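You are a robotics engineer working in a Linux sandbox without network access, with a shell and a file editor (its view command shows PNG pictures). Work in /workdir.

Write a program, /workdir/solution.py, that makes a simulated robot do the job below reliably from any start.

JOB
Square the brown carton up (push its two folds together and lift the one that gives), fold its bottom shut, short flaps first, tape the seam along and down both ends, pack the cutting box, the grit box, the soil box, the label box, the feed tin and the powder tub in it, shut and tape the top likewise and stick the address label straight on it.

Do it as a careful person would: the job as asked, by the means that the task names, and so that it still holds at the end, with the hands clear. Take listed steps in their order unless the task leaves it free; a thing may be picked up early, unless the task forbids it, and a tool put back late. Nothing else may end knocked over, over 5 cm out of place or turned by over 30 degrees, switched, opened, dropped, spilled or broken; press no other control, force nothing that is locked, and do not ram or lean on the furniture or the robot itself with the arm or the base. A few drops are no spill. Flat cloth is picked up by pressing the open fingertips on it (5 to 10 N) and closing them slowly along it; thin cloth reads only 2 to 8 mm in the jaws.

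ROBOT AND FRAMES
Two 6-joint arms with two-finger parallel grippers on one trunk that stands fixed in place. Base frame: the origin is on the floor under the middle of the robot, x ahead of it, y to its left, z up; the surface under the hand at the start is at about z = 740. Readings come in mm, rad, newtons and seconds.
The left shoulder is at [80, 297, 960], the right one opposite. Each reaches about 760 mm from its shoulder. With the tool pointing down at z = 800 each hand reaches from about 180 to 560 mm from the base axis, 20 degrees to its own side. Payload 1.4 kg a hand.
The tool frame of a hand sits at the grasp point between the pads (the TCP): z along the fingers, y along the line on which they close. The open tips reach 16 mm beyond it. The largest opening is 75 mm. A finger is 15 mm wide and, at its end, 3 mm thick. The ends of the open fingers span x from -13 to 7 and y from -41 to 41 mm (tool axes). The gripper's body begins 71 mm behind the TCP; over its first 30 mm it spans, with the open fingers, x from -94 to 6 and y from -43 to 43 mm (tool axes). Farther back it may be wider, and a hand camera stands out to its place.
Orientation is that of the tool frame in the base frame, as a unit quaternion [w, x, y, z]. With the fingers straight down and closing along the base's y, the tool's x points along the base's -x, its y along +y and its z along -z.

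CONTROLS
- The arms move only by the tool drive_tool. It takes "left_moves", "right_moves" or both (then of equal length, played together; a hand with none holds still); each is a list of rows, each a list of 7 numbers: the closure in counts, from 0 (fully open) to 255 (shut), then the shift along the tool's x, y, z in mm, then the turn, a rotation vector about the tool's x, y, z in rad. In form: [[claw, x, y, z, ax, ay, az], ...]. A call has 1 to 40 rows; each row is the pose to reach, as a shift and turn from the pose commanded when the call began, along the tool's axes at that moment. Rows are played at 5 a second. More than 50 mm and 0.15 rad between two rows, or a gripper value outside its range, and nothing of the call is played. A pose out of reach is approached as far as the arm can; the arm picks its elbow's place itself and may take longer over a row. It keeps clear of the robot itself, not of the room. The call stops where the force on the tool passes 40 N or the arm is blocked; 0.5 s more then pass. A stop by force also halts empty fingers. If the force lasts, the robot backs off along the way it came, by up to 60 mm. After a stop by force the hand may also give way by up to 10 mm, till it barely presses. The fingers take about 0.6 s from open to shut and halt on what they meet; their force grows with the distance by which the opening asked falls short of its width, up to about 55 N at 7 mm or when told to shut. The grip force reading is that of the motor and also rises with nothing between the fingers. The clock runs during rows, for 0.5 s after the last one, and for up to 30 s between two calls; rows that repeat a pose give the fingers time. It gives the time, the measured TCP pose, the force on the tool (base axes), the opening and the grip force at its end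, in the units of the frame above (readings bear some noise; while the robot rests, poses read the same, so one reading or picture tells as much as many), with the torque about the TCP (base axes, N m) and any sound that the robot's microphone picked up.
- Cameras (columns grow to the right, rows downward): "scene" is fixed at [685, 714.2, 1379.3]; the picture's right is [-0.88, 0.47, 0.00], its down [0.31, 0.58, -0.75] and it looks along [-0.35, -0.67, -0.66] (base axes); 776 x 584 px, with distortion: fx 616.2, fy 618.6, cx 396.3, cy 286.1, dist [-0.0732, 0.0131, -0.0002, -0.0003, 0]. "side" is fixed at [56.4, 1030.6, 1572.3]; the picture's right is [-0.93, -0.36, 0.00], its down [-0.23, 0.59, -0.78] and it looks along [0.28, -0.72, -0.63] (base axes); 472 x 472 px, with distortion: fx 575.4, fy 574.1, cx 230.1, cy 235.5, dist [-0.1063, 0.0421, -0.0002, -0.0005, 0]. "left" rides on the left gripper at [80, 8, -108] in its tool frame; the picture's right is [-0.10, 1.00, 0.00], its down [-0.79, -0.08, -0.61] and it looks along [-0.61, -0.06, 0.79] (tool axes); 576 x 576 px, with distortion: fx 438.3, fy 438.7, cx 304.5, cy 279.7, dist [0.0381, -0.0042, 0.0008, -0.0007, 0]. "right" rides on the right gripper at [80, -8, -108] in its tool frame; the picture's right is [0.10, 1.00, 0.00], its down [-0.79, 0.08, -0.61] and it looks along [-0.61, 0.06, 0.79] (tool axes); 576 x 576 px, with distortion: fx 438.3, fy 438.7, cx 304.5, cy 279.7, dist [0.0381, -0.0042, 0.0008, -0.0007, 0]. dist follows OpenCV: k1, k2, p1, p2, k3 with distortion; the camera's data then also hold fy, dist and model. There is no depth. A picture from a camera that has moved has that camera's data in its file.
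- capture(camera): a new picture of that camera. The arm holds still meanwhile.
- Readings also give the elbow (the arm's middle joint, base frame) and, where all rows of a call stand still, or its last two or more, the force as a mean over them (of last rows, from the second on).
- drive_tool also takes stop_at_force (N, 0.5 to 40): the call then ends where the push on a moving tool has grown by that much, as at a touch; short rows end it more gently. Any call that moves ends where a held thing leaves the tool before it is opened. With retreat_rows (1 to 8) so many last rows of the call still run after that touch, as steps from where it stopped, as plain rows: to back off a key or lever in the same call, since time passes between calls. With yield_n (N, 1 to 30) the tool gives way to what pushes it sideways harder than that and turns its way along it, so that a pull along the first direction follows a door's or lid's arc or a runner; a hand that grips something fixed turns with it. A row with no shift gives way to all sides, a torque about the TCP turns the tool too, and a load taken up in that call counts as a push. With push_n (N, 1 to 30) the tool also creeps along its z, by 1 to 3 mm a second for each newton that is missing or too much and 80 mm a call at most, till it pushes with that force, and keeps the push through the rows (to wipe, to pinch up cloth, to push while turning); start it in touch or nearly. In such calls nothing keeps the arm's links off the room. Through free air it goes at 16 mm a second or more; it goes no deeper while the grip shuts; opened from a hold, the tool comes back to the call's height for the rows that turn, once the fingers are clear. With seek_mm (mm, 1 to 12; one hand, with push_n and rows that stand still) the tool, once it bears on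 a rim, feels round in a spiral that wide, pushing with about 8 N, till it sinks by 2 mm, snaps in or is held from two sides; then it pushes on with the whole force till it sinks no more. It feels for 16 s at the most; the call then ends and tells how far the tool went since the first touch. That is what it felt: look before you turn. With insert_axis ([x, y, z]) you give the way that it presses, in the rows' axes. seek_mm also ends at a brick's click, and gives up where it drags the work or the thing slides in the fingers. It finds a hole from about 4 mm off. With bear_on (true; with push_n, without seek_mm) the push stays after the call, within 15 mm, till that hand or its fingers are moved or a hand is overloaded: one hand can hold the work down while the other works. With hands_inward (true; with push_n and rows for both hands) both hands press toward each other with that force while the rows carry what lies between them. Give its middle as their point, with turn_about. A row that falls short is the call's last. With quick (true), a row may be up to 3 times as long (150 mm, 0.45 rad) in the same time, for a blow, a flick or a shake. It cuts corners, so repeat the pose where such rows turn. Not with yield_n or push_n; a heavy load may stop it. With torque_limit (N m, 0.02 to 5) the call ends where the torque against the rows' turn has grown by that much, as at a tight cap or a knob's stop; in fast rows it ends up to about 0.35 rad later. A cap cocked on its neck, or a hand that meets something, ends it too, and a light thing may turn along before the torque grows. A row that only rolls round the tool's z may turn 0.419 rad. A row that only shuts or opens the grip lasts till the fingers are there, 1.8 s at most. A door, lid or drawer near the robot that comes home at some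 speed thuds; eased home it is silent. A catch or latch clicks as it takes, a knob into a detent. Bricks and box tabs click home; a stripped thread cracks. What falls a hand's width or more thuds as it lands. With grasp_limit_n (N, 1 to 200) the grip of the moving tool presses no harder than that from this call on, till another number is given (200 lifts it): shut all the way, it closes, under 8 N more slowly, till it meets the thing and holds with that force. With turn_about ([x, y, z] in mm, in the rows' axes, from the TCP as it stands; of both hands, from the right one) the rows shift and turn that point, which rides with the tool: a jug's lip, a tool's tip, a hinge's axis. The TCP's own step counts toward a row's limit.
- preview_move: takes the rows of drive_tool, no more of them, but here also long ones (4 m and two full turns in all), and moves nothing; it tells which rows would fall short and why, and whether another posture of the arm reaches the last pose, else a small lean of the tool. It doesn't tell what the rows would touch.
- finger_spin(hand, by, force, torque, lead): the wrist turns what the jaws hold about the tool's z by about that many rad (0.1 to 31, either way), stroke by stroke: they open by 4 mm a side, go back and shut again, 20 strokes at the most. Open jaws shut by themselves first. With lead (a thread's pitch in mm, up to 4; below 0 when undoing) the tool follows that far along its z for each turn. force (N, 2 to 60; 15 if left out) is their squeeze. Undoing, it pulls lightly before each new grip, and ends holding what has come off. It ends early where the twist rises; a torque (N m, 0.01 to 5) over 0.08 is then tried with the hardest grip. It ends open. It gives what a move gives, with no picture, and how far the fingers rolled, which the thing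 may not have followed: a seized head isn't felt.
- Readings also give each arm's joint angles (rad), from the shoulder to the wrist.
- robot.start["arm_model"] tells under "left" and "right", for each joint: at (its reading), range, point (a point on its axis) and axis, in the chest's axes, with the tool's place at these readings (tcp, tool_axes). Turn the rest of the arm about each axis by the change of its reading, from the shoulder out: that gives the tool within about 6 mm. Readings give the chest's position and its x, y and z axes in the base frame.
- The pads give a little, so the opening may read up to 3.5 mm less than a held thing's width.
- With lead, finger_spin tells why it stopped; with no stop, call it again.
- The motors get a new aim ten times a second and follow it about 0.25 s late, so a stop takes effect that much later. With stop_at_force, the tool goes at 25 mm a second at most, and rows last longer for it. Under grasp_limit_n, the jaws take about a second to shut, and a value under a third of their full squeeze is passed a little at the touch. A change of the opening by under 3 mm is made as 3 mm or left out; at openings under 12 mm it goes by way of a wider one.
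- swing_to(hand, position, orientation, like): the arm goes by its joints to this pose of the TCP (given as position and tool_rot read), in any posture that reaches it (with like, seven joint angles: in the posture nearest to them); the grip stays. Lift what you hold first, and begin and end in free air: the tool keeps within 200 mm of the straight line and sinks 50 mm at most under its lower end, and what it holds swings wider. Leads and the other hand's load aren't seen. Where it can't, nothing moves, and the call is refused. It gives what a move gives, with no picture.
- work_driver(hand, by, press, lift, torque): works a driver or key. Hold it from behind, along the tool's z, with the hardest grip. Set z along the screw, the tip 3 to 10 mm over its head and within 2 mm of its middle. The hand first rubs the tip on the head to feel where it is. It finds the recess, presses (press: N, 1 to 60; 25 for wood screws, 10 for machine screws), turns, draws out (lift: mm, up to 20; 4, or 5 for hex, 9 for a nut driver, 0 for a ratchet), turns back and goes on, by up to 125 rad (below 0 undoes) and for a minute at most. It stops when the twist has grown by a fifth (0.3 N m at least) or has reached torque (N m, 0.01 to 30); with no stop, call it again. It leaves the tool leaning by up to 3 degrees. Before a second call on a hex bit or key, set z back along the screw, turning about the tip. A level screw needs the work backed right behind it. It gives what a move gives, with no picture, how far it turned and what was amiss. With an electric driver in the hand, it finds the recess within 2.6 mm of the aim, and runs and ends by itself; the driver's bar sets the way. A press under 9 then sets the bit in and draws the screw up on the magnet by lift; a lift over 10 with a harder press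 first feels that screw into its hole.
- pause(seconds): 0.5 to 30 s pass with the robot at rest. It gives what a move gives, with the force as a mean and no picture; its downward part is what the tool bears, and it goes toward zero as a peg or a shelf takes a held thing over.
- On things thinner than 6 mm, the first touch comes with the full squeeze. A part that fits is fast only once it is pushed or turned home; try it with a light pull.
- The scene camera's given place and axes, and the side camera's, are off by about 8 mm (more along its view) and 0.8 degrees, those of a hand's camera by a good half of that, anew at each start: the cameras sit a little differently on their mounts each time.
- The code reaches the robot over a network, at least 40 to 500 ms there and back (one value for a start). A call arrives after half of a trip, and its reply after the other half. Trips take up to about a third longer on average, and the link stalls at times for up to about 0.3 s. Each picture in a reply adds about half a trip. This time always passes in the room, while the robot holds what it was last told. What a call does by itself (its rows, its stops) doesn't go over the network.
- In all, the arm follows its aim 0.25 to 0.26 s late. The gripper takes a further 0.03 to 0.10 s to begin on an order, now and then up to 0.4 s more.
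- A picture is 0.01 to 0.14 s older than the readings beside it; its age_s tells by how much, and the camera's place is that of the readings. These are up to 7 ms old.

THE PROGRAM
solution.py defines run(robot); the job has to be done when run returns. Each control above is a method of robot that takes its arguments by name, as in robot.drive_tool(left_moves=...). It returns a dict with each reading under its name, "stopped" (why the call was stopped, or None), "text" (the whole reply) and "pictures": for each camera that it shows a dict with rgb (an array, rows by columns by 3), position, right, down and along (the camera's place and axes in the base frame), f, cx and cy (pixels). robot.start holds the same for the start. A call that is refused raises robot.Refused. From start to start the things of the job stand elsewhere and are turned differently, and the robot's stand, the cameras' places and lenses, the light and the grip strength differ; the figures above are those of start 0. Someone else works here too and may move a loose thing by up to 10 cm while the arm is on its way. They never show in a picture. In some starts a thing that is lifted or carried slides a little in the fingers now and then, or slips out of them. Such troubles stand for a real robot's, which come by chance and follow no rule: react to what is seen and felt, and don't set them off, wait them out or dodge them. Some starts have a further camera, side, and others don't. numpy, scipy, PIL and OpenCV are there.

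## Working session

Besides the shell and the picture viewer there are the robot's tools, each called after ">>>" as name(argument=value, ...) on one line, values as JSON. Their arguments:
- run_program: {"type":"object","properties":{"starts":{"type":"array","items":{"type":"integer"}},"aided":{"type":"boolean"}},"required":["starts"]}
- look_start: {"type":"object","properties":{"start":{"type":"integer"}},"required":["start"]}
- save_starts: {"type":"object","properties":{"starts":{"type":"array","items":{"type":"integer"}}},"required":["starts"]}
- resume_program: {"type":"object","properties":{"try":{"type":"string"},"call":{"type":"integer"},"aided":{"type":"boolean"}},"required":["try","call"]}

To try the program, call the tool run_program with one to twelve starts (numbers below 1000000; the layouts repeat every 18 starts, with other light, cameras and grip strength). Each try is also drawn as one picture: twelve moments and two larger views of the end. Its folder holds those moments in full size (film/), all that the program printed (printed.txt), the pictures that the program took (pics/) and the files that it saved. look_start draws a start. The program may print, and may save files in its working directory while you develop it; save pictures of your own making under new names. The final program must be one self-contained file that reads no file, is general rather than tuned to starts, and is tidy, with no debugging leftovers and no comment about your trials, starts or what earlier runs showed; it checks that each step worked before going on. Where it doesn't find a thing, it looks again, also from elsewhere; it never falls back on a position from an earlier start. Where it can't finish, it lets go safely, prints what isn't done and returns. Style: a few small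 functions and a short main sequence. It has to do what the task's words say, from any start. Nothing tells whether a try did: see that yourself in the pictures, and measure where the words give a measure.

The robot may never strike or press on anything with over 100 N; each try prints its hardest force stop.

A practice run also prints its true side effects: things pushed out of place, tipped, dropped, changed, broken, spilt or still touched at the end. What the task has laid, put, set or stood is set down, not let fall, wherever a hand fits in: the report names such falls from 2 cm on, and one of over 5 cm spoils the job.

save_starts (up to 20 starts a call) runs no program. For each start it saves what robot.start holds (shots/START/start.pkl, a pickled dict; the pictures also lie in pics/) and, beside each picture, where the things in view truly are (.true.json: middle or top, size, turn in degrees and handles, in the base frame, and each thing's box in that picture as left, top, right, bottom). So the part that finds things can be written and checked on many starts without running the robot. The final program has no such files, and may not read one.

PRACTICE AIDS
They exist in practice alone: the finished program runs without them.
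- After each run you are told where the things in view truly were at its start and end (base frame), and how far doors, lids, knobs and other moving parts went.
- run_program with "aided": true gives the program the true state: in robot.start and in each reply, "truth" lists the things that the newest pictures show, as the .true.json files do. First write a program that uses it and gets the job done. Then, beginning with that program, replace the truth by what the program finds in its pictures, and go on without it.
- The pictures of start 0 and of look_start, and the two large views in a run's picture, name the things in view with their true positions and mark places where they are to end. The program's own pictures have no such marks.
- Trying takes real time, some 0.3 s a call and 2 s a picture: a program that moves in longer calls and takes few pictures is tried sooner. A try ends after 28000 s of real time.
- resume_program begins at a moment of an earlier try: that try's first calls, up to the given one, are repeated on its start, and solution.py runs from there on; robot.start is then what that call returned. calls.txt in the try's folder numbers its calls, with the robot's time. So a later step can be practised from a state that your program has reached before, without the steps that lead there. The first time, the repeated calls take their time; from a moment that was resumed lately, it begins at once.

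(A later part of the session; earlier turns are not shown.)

>>> run_program(starts=[0], aided=true)

```text
start 0: the program ran to its end; ended at 7 s after 7 calls; force stops 0; side effects: none; picture: runs/002_start0/film.png
truly, at the start (base frame, mm): brown carton middle [429.0, 21.0, 742.0], turned -90.0 degrees; cutting box middle [272.0, 385.0, 760.0], turned 95.0 degrees; brown carton inside top [384.0, 21.0, 828.0], turned -90.0 degrees; grit box middle [316.0, 240.0, 759.0], turned 174.0 degrees; soil box middle [412.0, 363.0, 760.0], turned -18.0 degrees; label box middle [443.0, 209.0, 752.0], turned 26.0 degrees; feed tin middle [526.0, 367.0, 759.0], turned 14.0 degrees; powder tub middle [561.0, 184.0, 760.0], turned 93.0 degrees; address label middle [611.0, -191.0, 815.0], turned -98.0 degrees; brown carton front bottom flap middle [335.0, 22.0, 742.0], turned to 0.0 degrees (shut 90.0, open 0.0); brown carton left bottom flap middle [339.0, 57.0, 749.0], turned to 0.0 degrees (shut 90.0, open 0.0); brown carton back bottom flap middle [334.0, -148.0, 752.0], turned to 0.0 degrees (shut 90.0, open 0.0); brown carton left wall middle [429.0, 56.0, 749.0], turned to 2.0 degrees (shut 90.0, open 0.0); brown carton back wall middle [428.0, -149.0, 752.0], turned to 178.0 degrees (shut 90.0, open 0.0); brown carton left top flap middle [519.0, 56.0, 749.0], turned to 0.0 degrees (shut 90.0, open 0.0); brown carton front top flap middle [523.0, 21.0, 742.0], turned to 0.0 degrees (shut 90.0, open 0.0)
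truly, at the end (base frame, mm): brown carton middle [429.0, 21.0, 742.0], turned -90.0 degrees; cutting box middle [272.0, 385.0, 760.0], turned 95.0 degrees; brown carton inside top [384.0, 21.0, 828.0], turned -90.0 degrees; grit box middle [316.0, 240.0, 759.0], turned 174.0 degrees; soil box middle [412.0, 363.0, 760.0], turned -18.0 degrees; label box middle [443.0, 209.0, 752.0], turned 26.0 degrees; feed tin middle [526.0, 367.0, 759.0], turned 14.0 degrees; powder tub middle [561.0, 184.0, 760.0], turned 93.0 degrees; address label middle [611.0, -191.0, 815.0], turned -98.0 degrees; green tape gun middle [395.0, -446.0, 769.0], turned 19.0 degrees; brown carton left bottom flap middle [339.0, 57.0, 749.0], turned to 0.0 degrees (shut 90.0, open 0.0); brown carton right bottom flap middle [338.0, -183.0, 745.0], turned to -0.0 degrees (shut 90.0, open 0.0); brown carton right wall middle [428.0, -184.0, 745.0], turned to 2.0 degrees (shut 90.0, open 0.0); brown carton left wall middle [429.0, 56.0, 749.0], turned to 2.0 degrees (shut 90.0, open 0.0); brown carton front bottom flap middle [335.0, 22.0, 742.0], turned to 0.0 degrees (shut 90.0, open 0.0); brown carton back bottom flap middle [334.0, -148.0, 752.0], turned to 0.0 degrees (shut 90.0, open 0.0)
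truly, parts that move: brown carton front bottom flap turns from 90 (shut) to 0 (open) degrees: 0 at the start, 0 to 0 on the way, 0 at the end; brown carton left bottom flap turns from 90 (shut) to 0 (open) degrees: 0 at the start, 0 to 0 on the way, 0 at the end; brown carton back bottom flap turns from 90 (shut) to 0 (open) degrees: 0 at the start, 0 to 0 on the way, 0 at the end; brown carton left wall turns from 90 (shut) to 0 (open) degrees: 2 at the start, 2 to 2 on the way, 2 at the end; brown carton back wall turns from 90 (shut) to 0 (open) degrees: 178 at the start, 178 to 178 on the way, 178 at the end; brown carton left top flap turns from 90 (shut) to 0 (open) degrees: 0 at the start, 0 to 0 on the way, 0 at the end; brown carton front top flap turns from 90 (shut) to 0 (open) degrees: 0 at the start, 0 to 0 on the way, 0 at the end; brown carton right bottom flap turns from 90 (shut) to 0 (open) degrees: -0 at the start, -0 to -0 on the way, -0 at the end
r tub', 'centre': [561.0, 184.0, 760.0], 'size': [43.0, 43.0, 40.0], 'yaw': 93.0, 'tilt': 0, 'foot_top_z': [740.0, 780.0]}, {'name': 'address label', 'centre': [611.0, -191.0, 815.0], 'size': [76.0, 114.0, 0.0], 'yaw': -98.0, 'tilt': 0, 'foot_top_z': [814.0, 816.0]}, {'name': 'green tape gun', 'centre': [395.0, -446.0, 769.0], 'size': [307.0, 125.0, 58.0], 'yaw': 19.0, 'tilt': 0, 'foot_top_z': [740.0, 798.0], 'handles': [[312.0, -494.0, 769.0]]}, {'name': 'brown carton left bottom flap', 'centre': [339.0, 57.0, 749.0], 'handles': [[304.0, 30.0, 750.0]], 'moves': 'turns', 'axis': [-0.01, -1.0, 0.03], 'pivot': [383.0, 57.0, 749.0], 'now': 0.0, 'shut_open': [90.0, 0.0]}, {'name': 'brown carton left wall', 'centre': [429.0, 56.0, 749.0], 'moves': 'turns', 'axis': [-1.0, 0.01, 0.0], 'pivot': [429.0, -29.0, 750.0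], 'now': 2.0, 'shut_open': [90.0, 0.0]}, {'name': 'brown carton front bottom flap', 'centre': [335.0, 22.0, 742.0], 'handles': [[301.0, 61.0, 742.0]], 'moves': 'turns', 'axis': [0.01, 1.0, 0.0], 'pivot': [378.0, 21.0, 742.0], 'now': 0.0, 'shut_open': [90.0, 0.0]}, {'name': 'brown carton right bottom flap', 'centre': [338.0, -183.0, 745.0], 'handles': [[303.0, -156.0, 744.0]], 'moves': 'turns', 'axis': [0.01, 1.0, -0.03], 'pivot': [381.0, -184.0, 745.0], 'now': -0.0, 'shut_open': [90.0, 0.0]}, {'name': 'brown carton right wall', 'centre': [428.0, -184.0, 745.0], 'moves': 'turns', 'axis': [-1.0, 0.01, 0.0], 'pivot': [428.0, -99.0, 743.0], 'now': 2.0, 'shut_open': [90.0, 0.0]}, {'name': 'brown carton back bottom flap', 'centre': [334.0, -148.0, 752.0], 'handles': [[299.0, -187.0, 752.0]], 'moves': 'turns', 'axis': [-0.01, -1.0, 0.0], 'pivot': [378.0, -148.0, 752.0], 'now': 0.0, 'shut_open': [90.0, 0.0]}]
clock: 7.1
left_position: [305.1, 250.8, 958.5]
left_tool_rot: [0.003, 0.001, 1.0, -0.002]
left_ft_force: [-0.3, -0.1, -0.2]
left_ft_torque: [-0.02, 0.01, -0.01]
left_width: 75.1
left_grasp_force: 0.1
left_joint angles: [0.168, 0.079, 0.0, 1.827, 1.229, 1.567, 0.166]
left_elbow: [100.0, 292.8, 1222.8]
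right_position: [371.0, -387.2, 963.8]
right_tool_rot: [-0.008, -0.003, 1.0, -0.013]
right_ft_force: [2.8, -1.2, 1.0]
right_ft_torque: [-0.08, 0.09, -0.03]
right_width: 75.1
right_grasp_force: 0.1
right_joint angles: [-0.227, 0.37, 0.0, 1.452, 1.33, 1.6, -0.232]
right_elbow: [173.0, -326.1, 1206.1]
right joints allow a turn about the tool's z of: [2.443, -1.745]
chest position: [0.0, 0.2, 959.9]
chest axes: [[1.0, 0.0, 0.0], [0.0, 1.0, 0.0], [0.0, 0.0, 1.0]]
```

```bash
cd /workdir; ls -R runs/002_start0 | head -40; cut -c1-330 runs/002_start0/printed.txt | grep -v '^left\|^chest' | head -70; cat runs/002_start0/calls.txt; ls pics
```

```text
runs/002_start0:
calls.txt
film
film.png
pics
printed.txt
solution.py

runs/002_start0/film:
00_0s.png
01_0s.png
02_7s.png
03_7s.png
04_7s.png
05_7s.png
06_7s.png
07_7s.png
08_7s.png
09_7s.png
10_7s.png
11_7s.png

runs/002_start0/pics:
000_left.json
000_left.png
000_right.json
000_right.png
000_scene.json
000_scene.png
000_side.json
000_side.png
002_right.json
002_right.png
007_right.json
007_right.png
008_scene.json
008_scene.png
/workdir/runs/002_start0 3.13.15 (main, Aug  5 2026, 12:25:43) [GCC 15.3.0] ['.link', 'solution.py', 'printed.txt', 'pics'] True
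['Refused', 'start']
dict_keys(['stopped', 'text', 'clock', 'left_position', 'left_tool_rot', 'left_ft_force', 'left_ft_torque', 'left_width', 'left_grasp_force', 'left_joint angles', 'left_elbow', 'right_position', 'right_tool_rot', 'right_ft_force', 'right_ft_torque', 'right_width', 'right_grasp_force', 'right_joint angles', 'right_elbow', 'chest 
[{'name': 'brown carton', 'centre': [429.0, 21.0, 742.0], 'size': [240.0, 101.0, 4.0], 'yaw': -90.0, 'tilt': 0, 'foot_top_z': [740.0, 743.0]}, {'name': 'cutting box', 'centre': [272.0, 385.0, 760.0], 'size': [105.0, 44.0, 40.0], 'yaw': 95.0, 'tilt': 0, 'foot_top_z': [740.0, 780.0]}, {'name': 'brown carton inside', 'top': [384.0,
0.913909912109375 dict_keys(['stopped', 'text', 'clock', 'left_position', 'left_tool_rot', 'left_ft_force', 'left_ft_torque', 'left_width', 'left_grasp_force', 'left_joint angles', 'left_elbow', 'right_position', 'right_tool_rot', 'right_ft_force', 'right_ft_torque', 'right_width', 'right_grasp_force', 'right_joint angles', 'rig
clock: 2.6
right_position: [371.6, -386.5, 1011.4]
right_tool_rot: [-0.002, -0.001, 1.0, -0.016]
right_ft_force: [-5.2, 1.7, -2.7]
right_ft_torque: [-0.03, -0.05, -0.01]
right_width: 75.1
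right_grasp_force: 0.0
right_joint angles: [-0.223, 0.377, 0.0, 1.25, 1.511, 1.602, -0.225]
right_elbow: [174.1, -325.9, 1205.0]
right joints allow a turn about the tool's z of: [2.443, -1.92]
0.5515270233154297 dict_keys(['stopped', 'text', 'taken', 'truth', 'pictures']) ['right']
taken
[{'name': 'brown carton', 'centre': [429.0, 21.0, 742.0], 'size': [240.0, 101.0, 4.0], 'yaw': -90.0, 'tilt': 0, 'foot_top_z': [740.0, 743.0]}, {'name': 'cutting box', 'centre': [272.0, 385.0, 760.0], 'size': [105.0, 44.0, 40.0], 'yaw': 95.0, 'tilt': 0, 'foot_top_z': [740.0, 780.0]}, {'name': 'brown carton inside', 'top': [384.0,
0.12256097793579102 dict_keys(['stopped', 'text', 'right hand would fall short', 'truth', 'pictures'])
right hand would fall short: row 1 (row 1: joint 4 at its end (1 is at the shoulder); short by 489.0 mm and 0.0 rad; no clear posture reaches the last pose from here)
0.45261406898498535 dict_keys(['stopped', 'text', 'clock', 'left_position', 'left_tool_rot', 'left_ft_force', 'left_mean force', 'left_ft_torque', 'left_width', 'left_grasp_force', 'left_joint angles', 'left_elbow', 'right_position', 'right_tool_rot', 'right_ft_force', 'right_mean force', 'right_ft_torque', 'right_width', 'right
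clock: 4.5
right_position: [371.9, -386.5, 1011.5]
right_tool_rot: [-0.002, 0.0, 1.0, -0.015]
right_ft_force: [-4.4, 1.7, -2.7]
right_mean force: [-3.33, 1.16, -1.93]
right_ft_torque: [-0.03, -0.01, -0.02]
right_width: 75.1
right_grasp_force: 0.1
right_joint angles: [-0.225, 0.377, 0.0, 1.25, 1.511, 1.6, -0.225]
right_elbow: [174.1, -325.9, 1205.0]
[{'name': 'brown carton', 'centre': [429.0, 21.0, 742.0], 'size': [240.0, 101.0, 4.0], 'yaw': -90.0, 'tilt': 0, 'foot_top_z': [740.0, 743.0]}, {'name': 'cutting box', 'centre': [272.0, 385.0, 760.0], 'size': [105.0, 44.0, 40.0], 'yaw': 95.0, 'tilt': 0, 'foot_top_z': [740.0, 780.0]}, {'name': 'brown carton inside', 'top': [384.0,
clock: 7.1
right_position: [371.0, -387.2, 963.8]
right_tool_rot: [-0.008, -0.003, 1.0, -0.013]
right_ft_force: [2.8, -1.2, 1.0]
right_ft_torque: [-0.08, 0.09, -0.03]
right_width: 75.1
right_grasp_force: 0.1
right_joint angles: [-0.227, 0.37, 0.0, 1.452, 1.33, 1.6, -0.232]
right_elbow: [173.0, -326.1, 1206.1]
right joints allow a turn about the tool's z of: [2.443, -1.745]
1 2.6 s drive_tool
2 2.8 s capture
3 2.9 s preview_move
4 4.5 s pause
5 7.1 s drive_tool
6 7.2 s capture
7 7.3 s capture
a.png
b.png
m0.png
m1.png
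m2.png
```

View /workdir/runs/002_start0/pics/002_right.png

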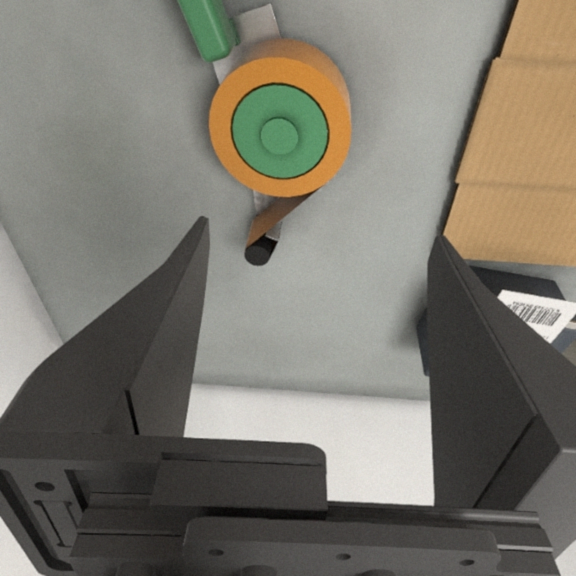

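View /workdir/runs/002_start0/film.png

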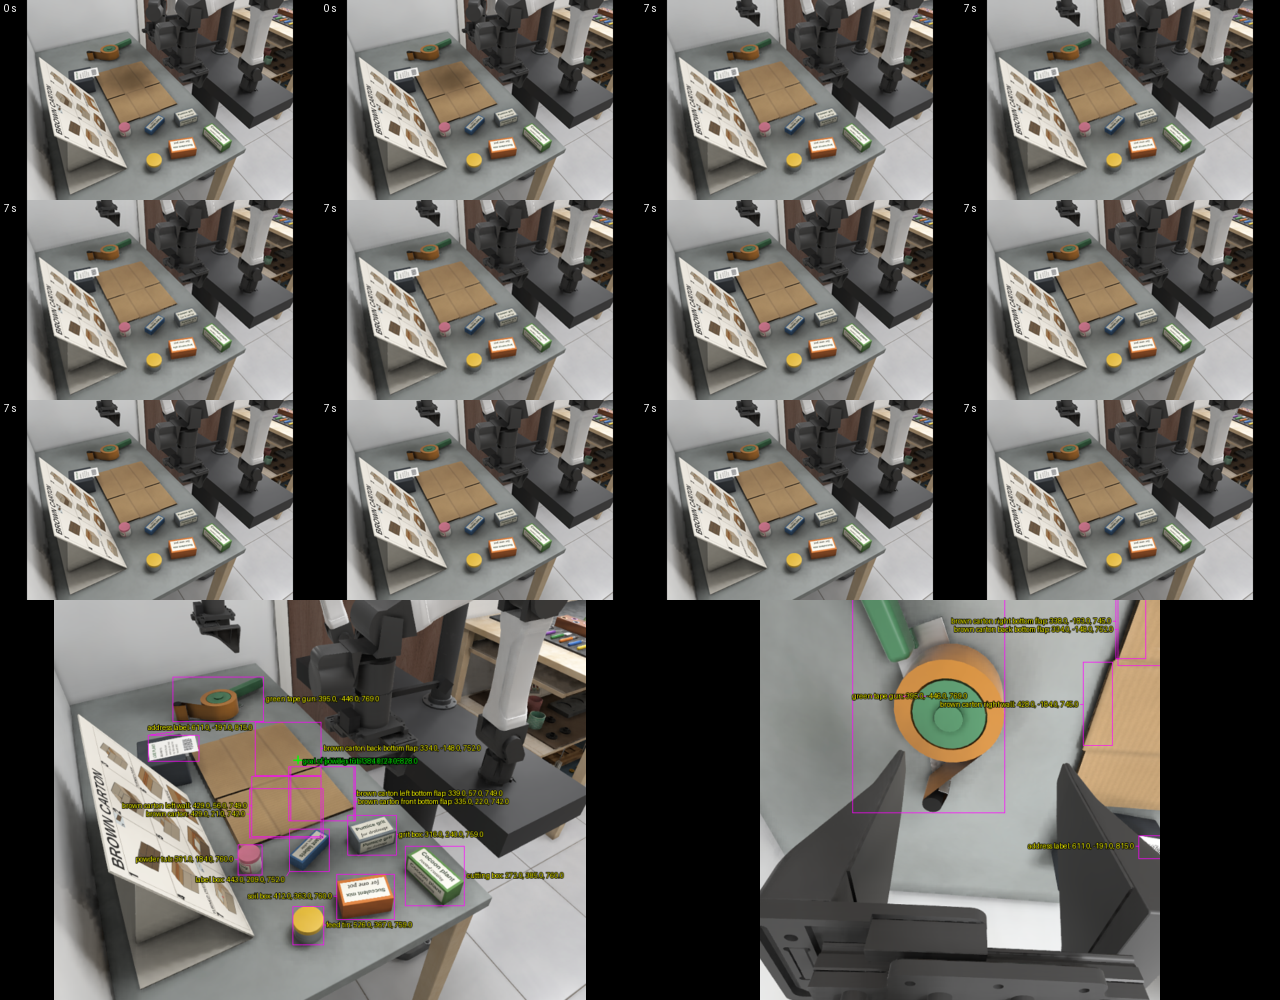

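```bash
mkdir -p /workdir/dev; cd /workdir/dev; cat > kin.py <<'E'
import numpy as np
from scipy.spatial.transform import Rotation as Ro
A=np.array
def unit(v): v=np.asarray(v,float); return v/np.linalg.norm(v)
def rot(v): return Ro.from_rotvec(np.asarray(v,float)).as_matrix()
def rv(R): return Ro.from_matrix(R).as_rotvec()
def pose(p,R=np.eye(3)):
    T=np.eye(4); T[:3,:3]=R; T[:3,3]=p; return T
def inv(T): return pose(-T[:3,:3].T@T[:3,3],T[:3,:3].T)
def app(T,P): return np.asarray(P,float)@T[:3,:3].T+T[:3,3]
def Rx(d): return rot([np.radians(d),0,0])
def Ry(d): return rot([0,np.radians(d),0])
def Rz(d): return rot([0,0,np.radians(d)])
def aim(z,x):
    z=unit(z); x=unit(np.asarray(x,float)-z*np.dot(x,z)); return np.column_stack([x,np.cross(z,x),z])
DOWN=aim([0,0,-1],[-1,0,0])
def quat2R(q): return Ro.from_quat([q[1],q[2],q[3],q[0]]).as_matrix()
def R2quat(R): q=Ro.from_matrix(R).as_quat(); return [float(q[3]),float(q[0]),float(q[1]),float(q[2])]
J=[0,1,3,4,5,6]
class Kin:
    def __init__(s,m,chest=(0,0,960)):
        s.at=A(m['at'])[J]; s.rng=A(m['range'])[J]; s.pt=A(m['point'])[J]+chest
        s.ax=A([unit(a) for a in A(m['axis'])[J]])
        R=A(m['tool_axes']); R=aim(R[:,2],R[:,0]); s.T0=pose(A(m['tcp'])+chest,R)
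    def chain(s,q):
        T=np.eye(4); out=[]
        for a,p,d in zip(s.ax,s.pt,np.asarray(q)-s.at):
            R=rot(a*d); T=T@pose(p-R@p,R); out.append(T)
        return out
    def fk(s,q): return s.chain(q)[-1]@s.T0
    def joints(s,q):
        c=s.chain(q); return A([app(T,p) for T,p in zip(c,s.pt)]),A([T[:3,:3]@a for T,a in zip(c,s.ax)]),c[-1]@s.T0
    def jac(s,q):
        P,Ax,T=s.joints(q); return np.vstack([np.cross(Ax,T[:3,3]-P).T,Ax.T]),T
    def ik(s,T,q=None,it=60):
        q=A(s.at if q is None else q,float)
        for _ in range(it):
            Jm,Tc=s.jac(q); e=np.r_[T[:3,3]-Tc[:3,3],200*rv(T[:3,:3]@Tc[:3,:3].T)]; Jm[3:]*=200
            if np.linalg.norm(e)<.05: break
            d=np.linalg.solve(Jm.T@Jm+20*np.eye(6),Jm.T@e); d*=min(1,.4/np.abs(d).max())
            q=np.clip(q+d,s.rng[:,0],s.rng[:,1])
        return q,np.linalg.norm(e)
E
python3 - <<'E'
import sys; sys.path.insert(0,'/workdir/dev')
from kin import *
import pickle
np.set_printoptions(precision=3,suppress=True,linewidth=150)
for i in (0,5,16):
    d=pickle.load(open(f'/workdir/shots/{i}/start.pkl','rb'))
    for h in ('left','right'):
        m=d['arm_model'][h]; k=Kin(m)
        R=quat2R(d[h+'_tool_rot'])
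        print(i,h,np.abs(A(m['tool_axes'])-R).max().round(4),np.abs(A(m['tool_axes']).T-R).max().round(4))
        P,Ax,T=k.joints([0,0,np.pi/2,0,np.pi/2,0])
        if i!=5: print(P.ravel(),'\n',Ax.ravel(),'\n',T[:3].ravel())
        c=d['pictures'][h]; Tt=pose(d[h+'_position'],R)
        C=inv(Tt)@pose(c['position'],np.column_stack([c['right'],c['down'],c['along']]))
        print('cam',C[:3].ravel(),c['f'],c['cx'],c['cy'],c['dist'])
E
```

```text
0 left 0.0113 0.0007
[  60.     300.     919.1     79.991  299.933  960.      79.97   300.015 1224.027  324.996  299.992 1284.066  399.025  300.058 1323.589  434.298
  300.014 1284.061] 
 [ 0.  0. -1. -0.  1. -0. -0.  1. -0. -0.  1. -0. -0. -0.  1. -1. -0. -0.] 
 [  -0.01    -0.       1.     565.373   -0.       1.       0.     300.053   -1.      -0.      -0.01  1240.082]
cam [  -0.096   -0.787   -0.61    78.873    0.995   -0.076   -0.059    7.813   -0.      -0.613    0.79  -107.408] 438.3 304.5 279.7 [ 0.038 -0.004  0.001 -0.001  0.   ]
0 right 0.0136 0.0016
[  60.    -300.     919.1     80.017 -299.998  960.      79.985 -299.926 1224.034  325.018 -299.98  1284.003  399.034 -299.999 1323.439  434.336
 -299.987 1283.945] 
 [ 0.  0.  1.  0.  1. -0.  0.  1.  0.  0.  1.  0.  0. -0. -1.  1.  0.  0.] 
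 [   0.015    0.       1.     565.294    0.       1.      -0.    -299.939   -1.       0.       0.015 1239.926]
cam [   0.1     -0.787   -0.609   79.593    0.995    0.078    0.062   -8.365   -0.001   -0.612    0.791 -107.487] 438.3 304.5 279.7 [ 0.038 -0.004  0.001 -0.001  0.   ]
5 left 0.0277 0.0012
cam [  -0.098   -0.787   -0.609   80.341    0.995   -0.077   -0.061    7.514    0.001   -0.612    0.791 -106.891] 438.3 304.5 279.7 [ 0.038 -0.004  0.001 -0.001  0.   ]
5 right 0.041 0.001
cam [   0.095   -0.787   -0.61    80.208    0.995    0.076    0.058   -7.387    0.      -0.613    0.79  -107.141] 438.3 304.5 279.7 [ 0.038 -0.004  0.001 -0.001  0.   ]
16 left 0.0068 0.0012
[  60.     300.     919.1     79.965  300.02   960.      80.058  299.99  1224.029  325.003  300.038 1283.965  398.979  300.021 1323.458  434.304
  300.023 1284.03 ] 
 [ 0.  0. -1. -0.  1.  0. -0.  1.  0. -0.  1.  0.  0.  0.  1. -1.  0.  0.] 
 [  -0.006    0.       1.     565.281   -0.       1.      -0.     300.03    -1.      -0.      -0.006 1239.961]
cam [  -0.098   -0.788   -0.608   79.758    0.995   -0.078   -0.059    6.989   -0.001   -0.611    0.792 -107.393] 438.3 304.5 279.7 [ 0.038 -0.004  0.001 -0.001  0.   ]
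16 right 0.0281 0.0011
[  60.    -300.     919.1     79.954 -299.95   960.      79.981 -299.95  1223.977  324.98  -300.005 1283.998  399.032 -299.967 1323.491  434.289
 -299.984 1283.974] 
 [ 0.  0.  1.  0.  1. -0.  0.  1.  0.  0.  1. -0. -0.  0. -1.  1. -0. -0.] 
 [   0.028    0.       1.     565.319    0.       1.      -0.    -300.067   -1.       0.       0.028 1239.997]
cam [   0.098   -0.787   -0.609   79.977    0.995    0.078    0.06    -7.978   -0.      -0.612    0.791 -107.032] 438.3 304.5 279.7 [ 0.038 -0.004  0.001 -0.001  0.   ]
```

```bash
cd /workdir/dev; cat > kin.py <<'E'
import numpy as np
from scipy.spatial.transform import Rotation as Ro
A=np.array
def unit(v): v=np.asarray(v,float); return v/np.linalg.norm(v)
def rot(v): return Ro.from_rotvec(np.asarray(v,float)).as_matrix()
def rv(R): return Ro.from_matrix(R).as_rotvec()
def pose(p,R=np.eye(3)):
    T=np.eye(4); T[:3,:3]=R; T[:3,3]=p; return T
def inv(T): return pose(-T[:3,:3].T@T[:3,3],T[:3,:3].T)
def app(T,P): return np.asarray(P,float)@T[:3,:3].T+T[:3,3]
def rx(a): c,s=np.cos(a),np.sin(a); return A([[1,0,0],[0,c,-s],[0,s,c]])
def ry(a): c,s=np.cos(a),np.sin(a); return A([[c,0,s],[0,1,0],[-s,0,c]])
def rz(a): c,s=np.cos(a),np.sin(a); return A([[c,-s,0],[s,c,0],[0,0,1]])
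def Rx(d): return rx(np.radians(d))
def Ry(d): return ry(np.radians(d))
def Rz(d): return rz(np.radians(d))
def aim(z,x):
    z=unit(z); x=unit(np.asarray(x,float)-z*np.dot(x,z)); return np.column_stack([x,np.cross(z,x),z])
DOWN=aim([0,0,-1],[-1,0,0]); FWD=aim([1,0,0],[0,0,-1])
def quat2R(q): return Ro.from_quat([q[1],q[2],q[3],q[0]]).as_matrix()
def R2quat(R): q=Ro.from_matrix(R).as_quat(); return [float(q[3]),float(q[0]),float(q[1]),float(q[2])]
SIDE={'left':1,'right':-1}
LO=A([-2.5,-1.536,.035,-1.536,-1.536,-2.059]); HI=A([2.5,2.059,3.054,1.536,1.536,2.059])
def canon(h,q):
    s=SIDE[h]; return A([-s*q[0],q[1],q[3],q[4],s*(q[5]-np.pi/2),-s*q[6]])
def uncanon(h,q):
    s=SIDE[h]; return [float(v) for v in (-s*q[0],q[1],0,q[2],q[3],s*q[4]+np.pi/2,-s*q[5])]
def links(h,q):
    T1=pose([60,300*SIDE[h],960],rz(q[0])); T2=T1@pose([20,0,0],ry(q[1])); T3=T2@pose([0,0,264],ry(q[2]-np.pi/2))
    T4=T3@pose([245,0,60],ry(q[3])); T5=T4@pose([74,0,0],rz(q[4])); T6=T5@pose([0,0,0],rx(q[5]))
    return [T1,T2,T3,T4,T5,T6,T6@pose([166.3,0,-44],FWD)]
def fk(h,q): return links(h,q)[-1]
def ik(h,T):
    """joint angles, least margin to a limit in rad (<0: out of reach)"""
    W=app(T,[-44,0,-166.3])-[60,300*SIDE[h],960]; psi=np.arctan2(W[1],W[0])
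    R=rz(-psi)@T[:3,:3]@FWD.T
    phi=np.arcsin(np.clip(R[1,0],-1,1)); th=np.arctan2(-R[2,0],R[0,0]); rho=np.arctan2(-R[1,2],R[1,1])
    r=np.hypot(W[0],W[1])-20-74*np.cos(th); z=W[2]+74*np.sin(th); d=np.hypot(r,z); a,b=264,np.hypot(245,60)
    c=(d*d-a*a-b*b)/(2*a*b); e=np.arccos(np.clip(c,-1,1))
    q2=np.arctan2(r,z)-np.arctan2(b*np.sin(e),a+b*np.cos(e)); q4=e+np.arctan2(60,245)
    q=A([psi,q2,q4,(th-q2-q4+np.pi/2+np.pi)%(2*np.pi)-np.pi,phi,rho])
    return q,min((q-LO).min(),(HI-q).min(),(a+b-d)/100)
E
cat > rob.py <<'E'
from kin import *
import pickle, cv2, os
np.set_printoptions(precision=1,suppress=True,linewidth=170)
H=('left','right')
def between(T0,T1,f): return pose(T0[:3,3]+f*(T1[:3,3]-T0[:3,3]),T0[:3,:3]@rot(f*rv(T0[:3,:3].T@T1[:3,:3])))
def gap(T0,T1): return np.linalg.norm(T1[:3,3]-T0[:3,3]),np.linalg.norm(rv(T0[:3,:3].T@T1[:3,:3]))
def counts(w): return float(np.clip(255*(1-w/75.),0,255))
class Bot:
    def __init__(s,robot,state=None):
        s.robot=robot; s.r={}; s.take(robot.start); s.n=0; s.log=[]; s.mem={}
        if state: s.__dict__.update(pickle.load(open(state,'rb')))
        else:
            s.cmd={h:s.T(h) for h in H}; s.w={h:75. for h in H}
    def save(s,name):
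        pickle.dump({k:getattr(s,k) for k in('cmd','w','r','n','mem')},open(f'/workdir/dev/st_{name}.pkl','wb')); print('saved',name,'call',s.n)
    def call(s,f,**k):
        s.n+=1; r=getattr(s.robot,f)(**k); s.take(r); return r
    def take(s,r): s.r.update({k:v for k,v in r.items() if k!='pictures'})
    def T(s,h): return pose(s.r[h+'_position'],quat2R(s.r[h+'_tool_rot']))
    def q(s,h): return canon(h,s.r[h+'_joint angles'])
    def F(s,h): return A(s.r[h+'_ft_force'])
    def truth(s): return {t['name'].replace('brown carton ',''):t for t in s.r.get('truth',[])}
    def snap(s,c,name=None):
        p=s.call('capture',camera=c)['pictures'][c]
        if c in H: p['q']=s.q(c); p['T']=s.T(c); p['F']=s.F(c); p['cmd']=s.cmd[c]; p['w']=s.r[c+'_width']
        p['cam']=c; s.log.append(p)
        if name: cv2.imwrite(name+'.png',p['rgb'][...,::-1])
        return p
    def play(s,rows,**k):
        """rows: {hand:[(T,width)]}"""
        n=max(map(len,rows.values()))
        for i in range(0,n,40):
            part={h:[v[min(j,len(v)-1)] for j in range(i,min(n,i+40))] for h,v in rows.items()}; mv={}
            for h,v in part.items():
                I=inv(s.cmd[h]); mv[h+'_moves']=[[counts(w),*map(float,(I@T)[:3,3]),*map(float,rv((I@T)[:3,:3]))] for T,w in v]
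            r=s.call('drive_tool',**mv,**k)
            for h,v in part.items(): s.cmd[h],s.w[h]=v[-1]
            if r['stopped']:
                print('STOP',r['stopped'])
                for h in part: s.cmd[h]=s.T(h)
                return r['stopped']
    def go(s,left=None,right=None,v=150,av=.6,wl=None,wr=None,hold=0,**k):
        P={h:(list(p) if isinstance(p,(list,tuple)) else [p]) for h,p in zip(H,(left,right)) if p is not None}
        W={'left':wl,'right':wr}
        for h in H:
            if W[h] is not None: P.setdefault(h,[s.cmd[h]])
        m=max(map(len,P.values()))
        for h,p in P.items():
            P[h]=[s.cmd[h]]+p+[p[-1]]*(m-len(p))
            for T in p:
                q,mg=ik(h,T)
                if mg<0: print('REACH',h,T[:3,3],np.degrees(q),round(mg,2)); break
        t=np.cumsum([0]+[max(1e-6,*(max(g[0]/v,g[1]/av) for g in (gap(p[i],p[i+1]) for p in P.values()))) for i in range(m)])
        n=max(1,int(np.ceil(t[-1]*5))); u=np.interp(np.arange(1,n+1)/n*t[-1],t,np.arange(m+1)); rows={}
        for h,p in P.items():
            w=s.w[h] if W[h] is None else W[h]
            rows[h]=[(between(p[min(int(x),m-1)],p[min(int(x),m-1)+1],x-min(int(x),m-1)),w) for x in u]; rows[h]+=[rows[h][-1]]*hold
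        return s.play(rows,**k)
    def swing(s,h,T):
        q,mg=ik(h,T)
        if mg<0: print('REACH',h,T[:3,3],np.degrees(q),round(mg,2))
        r=s.call('swing_to',hand=h,position=[float(x) for x in T[:3,3]],orientation=R2quat(T[:3,:3]),like=uncanon(h,q))
        s.cmd[h]=T.copy()
        if r['stopped']: print('STOP swing',r['stopped']); s.cmd[h]=s.T(h)
    def joint(s,left=None,right=None,**k):
        P={}
        for h,T in zip(H,(left,right)):
            if T is not None:
                a=ik(h,s.cmd[h])[0]; b=ik(h,T)[0]; P[h]=[fk(h,a+(b-a)*f) for f in np.linspace(0,1,13)[1:]]
        return s.go(**P,**{'v':220,'av':.7,**k})
    def show(s,h,tag=''):
        T=s.T(h); c=s.cmd[h]
        print(tag,h[0],'p',T[:3,3],'err',T[:3,3]-c[:3,3],'rerr',np.degrees(rv(T[:3,:3]@c[:3,:3].T)),'F',s.F(h),'w',s.r[h+'_width'],s.r[h+'_grasp_force'])
def cam_pose(p): return pose(p['position'],np.column_stack([p['right'],p['down'],p['along']]))
def Kmat(p): return A([[p['f'],0,p['cx']],[0,p.get('fy',p['f']),p['cy']],[0,0,1]])
def sheet(ps,name,cols=3,h=480):
    ims=[cv2.resize(p['rgb'][...,::-1],(int(h*4/3) if p['cam']=='scene' else h,h),interpolation=cv2.INTER_AREA) for p in ps]
    rows=[np.hstack(ims[i:i+cols]) for i in range(0,len(ims),cols)]; w=max(r.shape[1] for r in rows)
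    cv2.imwrite('/workdir/pics/'+name+'.png',np.vstack([np.pad(r,((0,0),(0,w-r.shape[1]),(0,0))) for r in rows]))
E
cat > ../solution.py <<'E'
import sys; sys.path.insert(0,'/workdir/dev')
def run(robot):
    import exp; exp.run(robot)
E
cat > exp.py <<'E'
from rob import *
def run(robot):
    b=Bot(robot); rng=np.random.default_rng(1); T0=b.truth()
    park={h:pose([250,480*SIDE[h],1000],Rz(30*SIDE[h])@Ry(-15)@DOWN) for h in H}
    for h in H:
        o=H[1-H.index(h)]
        b.joint(**{o:park[o]}); b.snap('scene'); b.snap('side')
        n=0
        while n<30:
            p=A([rng.uniform(230,480),SIDE[h]*rng.uniform(-120,330),rng.uniform(880,1120)])
            R=Rz(-SIDE[h]*rng.uniform(-10,80))@Ry(-rng.uniform(0,75))@DOWN@Rz(rng.uniform(-90,90))
            T=pose(p,R); q,m=ik(h,T)
            c=app(T,[80,0,-108]); d=R@unit([-.3,0,.95])
            if m<.08 or d[2]>-.35: continue
            hit=c+d*(760-c[2])/d[2]
            if np.linalg.norm(hit[:2]-[520,80])>170: continue
            b.joint(**{h:T}); b.show(h); b.snap(h); n+=1
        b.joint(**{h:park[h]})
    pickle.dump((b.log,T0),open('cal.pkl','wb'))
E
python3 - <<'E'
import sys; sys.path.insert(0,'/workdir/dev')
from rob import *
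for i in (0,5,16):
    d=pickle.load(open(f'/workdir/shots/{i}/start.pkl','rb'))
    for h in H:
        q=canon(h,d[h+'_joint angles']); T=fk(h,q); print(T[:3,3]-d[h+'_position'],np.degrees(rv(T[:3,:3].T@quat2R(d[h+'_tool_rot']))),np.abs(ik(h,T)[0]-q).max())
E
```

```text
[ 0.3 -0.3  0.3] [-0. -0. -0.] 8.881784197001252e-16
[ 0.1 -0.2 -0. ] [ 0.  -0.   0.1] 4.440892098500626e-16
[0.2 0.1 0.1] [-0.   0.   0.1] 6.661338147750939e-16
[-0.4  0.4  0. ] [ 0.  0. -0.] 2.220446049250313e-16
[0.4 0.2 0.6] [0.  0.1 0. ] 8.881784197001252e-16
[-0.   0.3 -0.4] [-0.  -0.1  0.2] 6.661338147750939e-16
```

>>> run_program(starts=[0], aided=true)

```text
start 0: the program ran to its end; ended at 168 s after 128 calls; force stops 0; side effects: none; picture: runs/003_start0/film.png
truly, at the start (base frame, mm): brown carton middle [429.0, 21.0, 742.0], turned -90.0 degrees; cutting box middle [272.0, 385.0, 760.0], turned 95.0 degrees; brown carton inside top [384.0, 21.0, 828.0], turned -90.0 degrees; grit box middle [316.0, 240.0, 759.0], turned 174.0 degrees; soil box middle [412.0, 363.0, 760.0], turned -18.0 degrees; label box middle [443.0, 209.0, 752.0], turned 26.0 degrees; feed tin middle [526.0, 367.0, 759.0], turned 14.0 degrees; powder tub middle [561.0, 184.0, 760.0], turned 93.0 degrees; address label middle [611.0, -191.0, 815.0], turned -98.0 degrees; brown carton front bottom flap middle [335.0, 22.0, 742.0], turned to 0.0 degrees (shut 90.0, open 0.0); brown carton left bottom flap middle [339.0, 57.0, 749.0], turned to 0.0 degrees (shut 90.0, open 0.0); brown carton back bottom flap middle [334.0, -148.0, 752.0], turned to 0.0 degrees (shut 90.0, open 0.0); brown carton left wall middle [429.0, 56.0, 749.0], turned to 2.0 degrees (shut 90.0, open 0.0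); brown carton back wall middle [428.0, -149.0, 752.0], turned to 178.0 degrees (shut 90.0, open 0.0); brown carton left top flap middle [519.0, 56.0, 749.0], turned to 0.0 degrees (shut 90.0, open 0.0); brown carton front top flap middle [523.0, 21.0, 742.0], turned to 0.0 degrees (shut 90.0, open 0.0)
truly, at the end (base frame, mm): brown carton middle [429.0, 21.0, 742.0], turned -90.0 degrees; cutting box middle [272.0, 385.0, 760.0], turned 95.0 degrees; brown carton inside top [384.0, 21.0, 828.0], turned -90.0 degrees; grit box middle [316.0, 240.0, 759.0], turned 174.0 degrees; soil box middle [412.0, 363.0, 760.0], turned -18.0 degrees; label box middle [443.0, 209.0, 752.0], turned 26.0 degrees; feed tin middle [526.0, 367.0, 759.0], turned 14.0 degrees; powder tub middle [561.0, 184.0, 760.0], turned 93.0 degrees; address label middle [611.0, -191.0, 815.0], turned -98.0 degrees; green tape gun middle [395.0, -446.0, 769.0], turned 19.0 degrees; brown carton back bottom flap middle [334.0, -148.0, 752.0], turned to 0.0 degrees (shut 90.0, open 0.0)
truly, parts that move: brown carton front bottom flap turns from 90 (shut) to 0 (open) degrees: 0 at the start, 0 to 0 on the way, 0 at the end; brown carton left bottom flap turns from 90 (shut) to 0 (open) degrees: 0 at the start, 0 to 0 on the way, 0 at the end; brown carton back bottom flap turns from 90 (shut) to 0 (open) degrees: 0 at the start, 0 to 0 on the way, 0 at the end; brown carton left wall turns from 90 (shut) to 0 (open) degrees: 2 at the start, 2 to 2 on the way, 2 at the end; brown carton back wall turns from 90 (shut) to 0 (open) degrees: 178 at the start, 178 to 178 on the way, 178 at the end; brown carton left top flap turns from 90 (shut) to 0 (open) degrees: 0 at the start, 0 to 0 on the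 way, 0 at the end; brown carton front top flap turns from 90 (shut) to 0 (open) degrees: 0 at the start, 0 to 0 on the way, 0 at the end; brown carton back top flap turns from 90 (shut) to 0 (open) degrees: 0 at the start, 0 to 0 on the way, 0 at the end
 err [ 0.6 -2.  -0.5] rerr [0.3 0.2 0.4] F [-1.1 -2.9 -2.1] w 75.1 0.1
 r p [334.1  96.1 941.7] err [-5.5 -2.6  3. ] rerr [0.2 0.6 0.1] F [-3.8 -7.5 -2.1] w 75.1 0.1
 r p [ 307.   -87.1 1026.9] err [ 2.1  3.7 -3.7] rerr [-0.2 -0.4  0.5] F [3.4 3.  2.6] w 75.1 0.1
 r p [442.1 -18.4 936.9] err [-2.1  3.5  7. ] rerr [ 0.  -0.5  0.7] F [0.3 1.1 2.3] w 75.1 0.2
 r p [360.   35.7 939.5] err [ 0.2 -1.7  2.4] rerr [ 0.6  0.1 -0.3] F [-4.4 -4.7 -0.8] w 75.1 0.1
 r p [ 365.8  -43.4 1052.2] err [-0.3  4.7 -7.9] rerr [-0.3  0.7  0.8] F [1.5 2.5 0.4] w 75.1 0.1
 r p [ 430.2 -149.6  928.1] err [ 3.   2.7 -2.1] rerr [-0.6  1.  -0.3] F [2.2 0.6 1. ] w 75.1 0.0
 r p [ 337.6 -113.4  973.8] err [5.  0.4 3.4] rerr [-0.   0.1  0.1] F [3.2 0.1 2. ] w 75.1 0.0
 r p [424.9 107.6 890. ] err [-3.2 -2.7  0.6] rerr [ 0.3  0.7 -0.1] F [-3.  -5.2 -0.2] w 75.1 0.0
 r p [ 378.1 -176.2  976.6] err [ 3.7 -2.5 -2. ] rerr [-0.4 -0.9  0. ] F [ 4.1 -0.1 -0.2] w 75.1 0.0
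 r p [436.4  51.  905.7] err [-7.  -1.5  1. ] rerr [0.  0.4 0.1] F [-4.9 -3.   0.2] w 75.1 0.1
 r p [ 268.3  110.  1080.9] err [ 0.5  2.8 -7. ] rerr [-0.6  0.9  0.6] F [ 0.4 -3.  -4. ] w 75.1 0.1
 r p [239.1  55.2 948.6] err [ 2.5 -1.7 -2.6] rerr [-0.3  0.1 -0.8] F [0.8 4.8 1.3] w 75.1 0.1
 r p [ 368.1  -53.3 1032.7] err [-0.2  2.  -5.1] rerr [-0.5  0.1 -0.2] F [-1.5 -1.3 -2.9] w 75.1 0.1
 r p [369.3  35.6 907.6] err [ 1.5 -0.9  5.7] rerr [0.7 0.3 0.4] F [1.1 0.6 1.8] w 75.1 0.1
 r p [417.7 111.5 929. ] err [-3.7 -3.4 -0.1] rerr [-0.1  0.4 -0.1] F [-3.2 -3.5 -1.3] w 75.1 0.0
 r p [253.2 -43.9 979.2] err [3.1 3.1 2.3] rerr [ 0.8  0.2 -0.1] F [3.7 2.4 1.7] w 75.1 0.2
 r p [254.4  89.5 957.6] err [-1.7 -3.2  2.4] rerr [0.5 0.2 0. ] F [-1.  -3.7 -1.8] w 75.1 0.0
 r p [ 282.3 -107.2  956.6] err [ 0.1  2.2 -0.1] rerr [-0.2  0.2 -0.1] F [1.5 2.4 2.6] w 75.1 0.1
 r p [335.8  13.1 885.7] err [-1.6 -1.8  2.2] rerr [ 0.8  0.4 -0.3] F [-1.4 -1.3  0.1] w 75.1 0.1
 r p [ 323.    -1.5 1035.9] err [-0.8  1.9 -8. ] rerr [-0.3  0.9  0.6] F [-0.9  0.4 -1.5] w 75.1 0.0
 r p [264.9  99.4 990.7] err [-2.9  1.   6.1] rerr [0.6 0.3 0.6] F [ 0.1 -2.6  0.2] w 75.1 0.1
 r p [ 440.5 -114.9  972.1] err [-0.3  1.5 -2.6] rerr [-0.5  0.8 -0. ] F [3.8 2.3 2.9] w 75.1 0.1
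 r p [ 474.3 -156.9  932.5] err [-0.7 -0.   1.6] rerr [-0.6 -0.6  0.4] F [-0.8 -0.3  0.2] w 75.1 0.1
 r p [422.9 -20.9 967.6] err [-1.  -0.7 -2.2] rerr [-0.2  0.9  0.6] F [4.8 1.  1. ] w 75.1 0.1
 r p [365.8  12.  971.6] err [-0.2 -1.1  1.8] rerr [ 0.7  0.1 -0.5] F [-2.5 -4.5 -2.4] w 75.1 0.1
```

```bash
cd /workdir/dev; cp ../runs/003_start0/cal.pkl cal0.pkl; python3 - <<'E'
from rob import *
L,T=pickle.load(open('cal0.pkl','rb'))
sheet([L[i] for i in (2,5,8,11,14,17,20,23,35,38,41,44,47,50,53)],'a',5,380)
E
```

```text
(no output)
```

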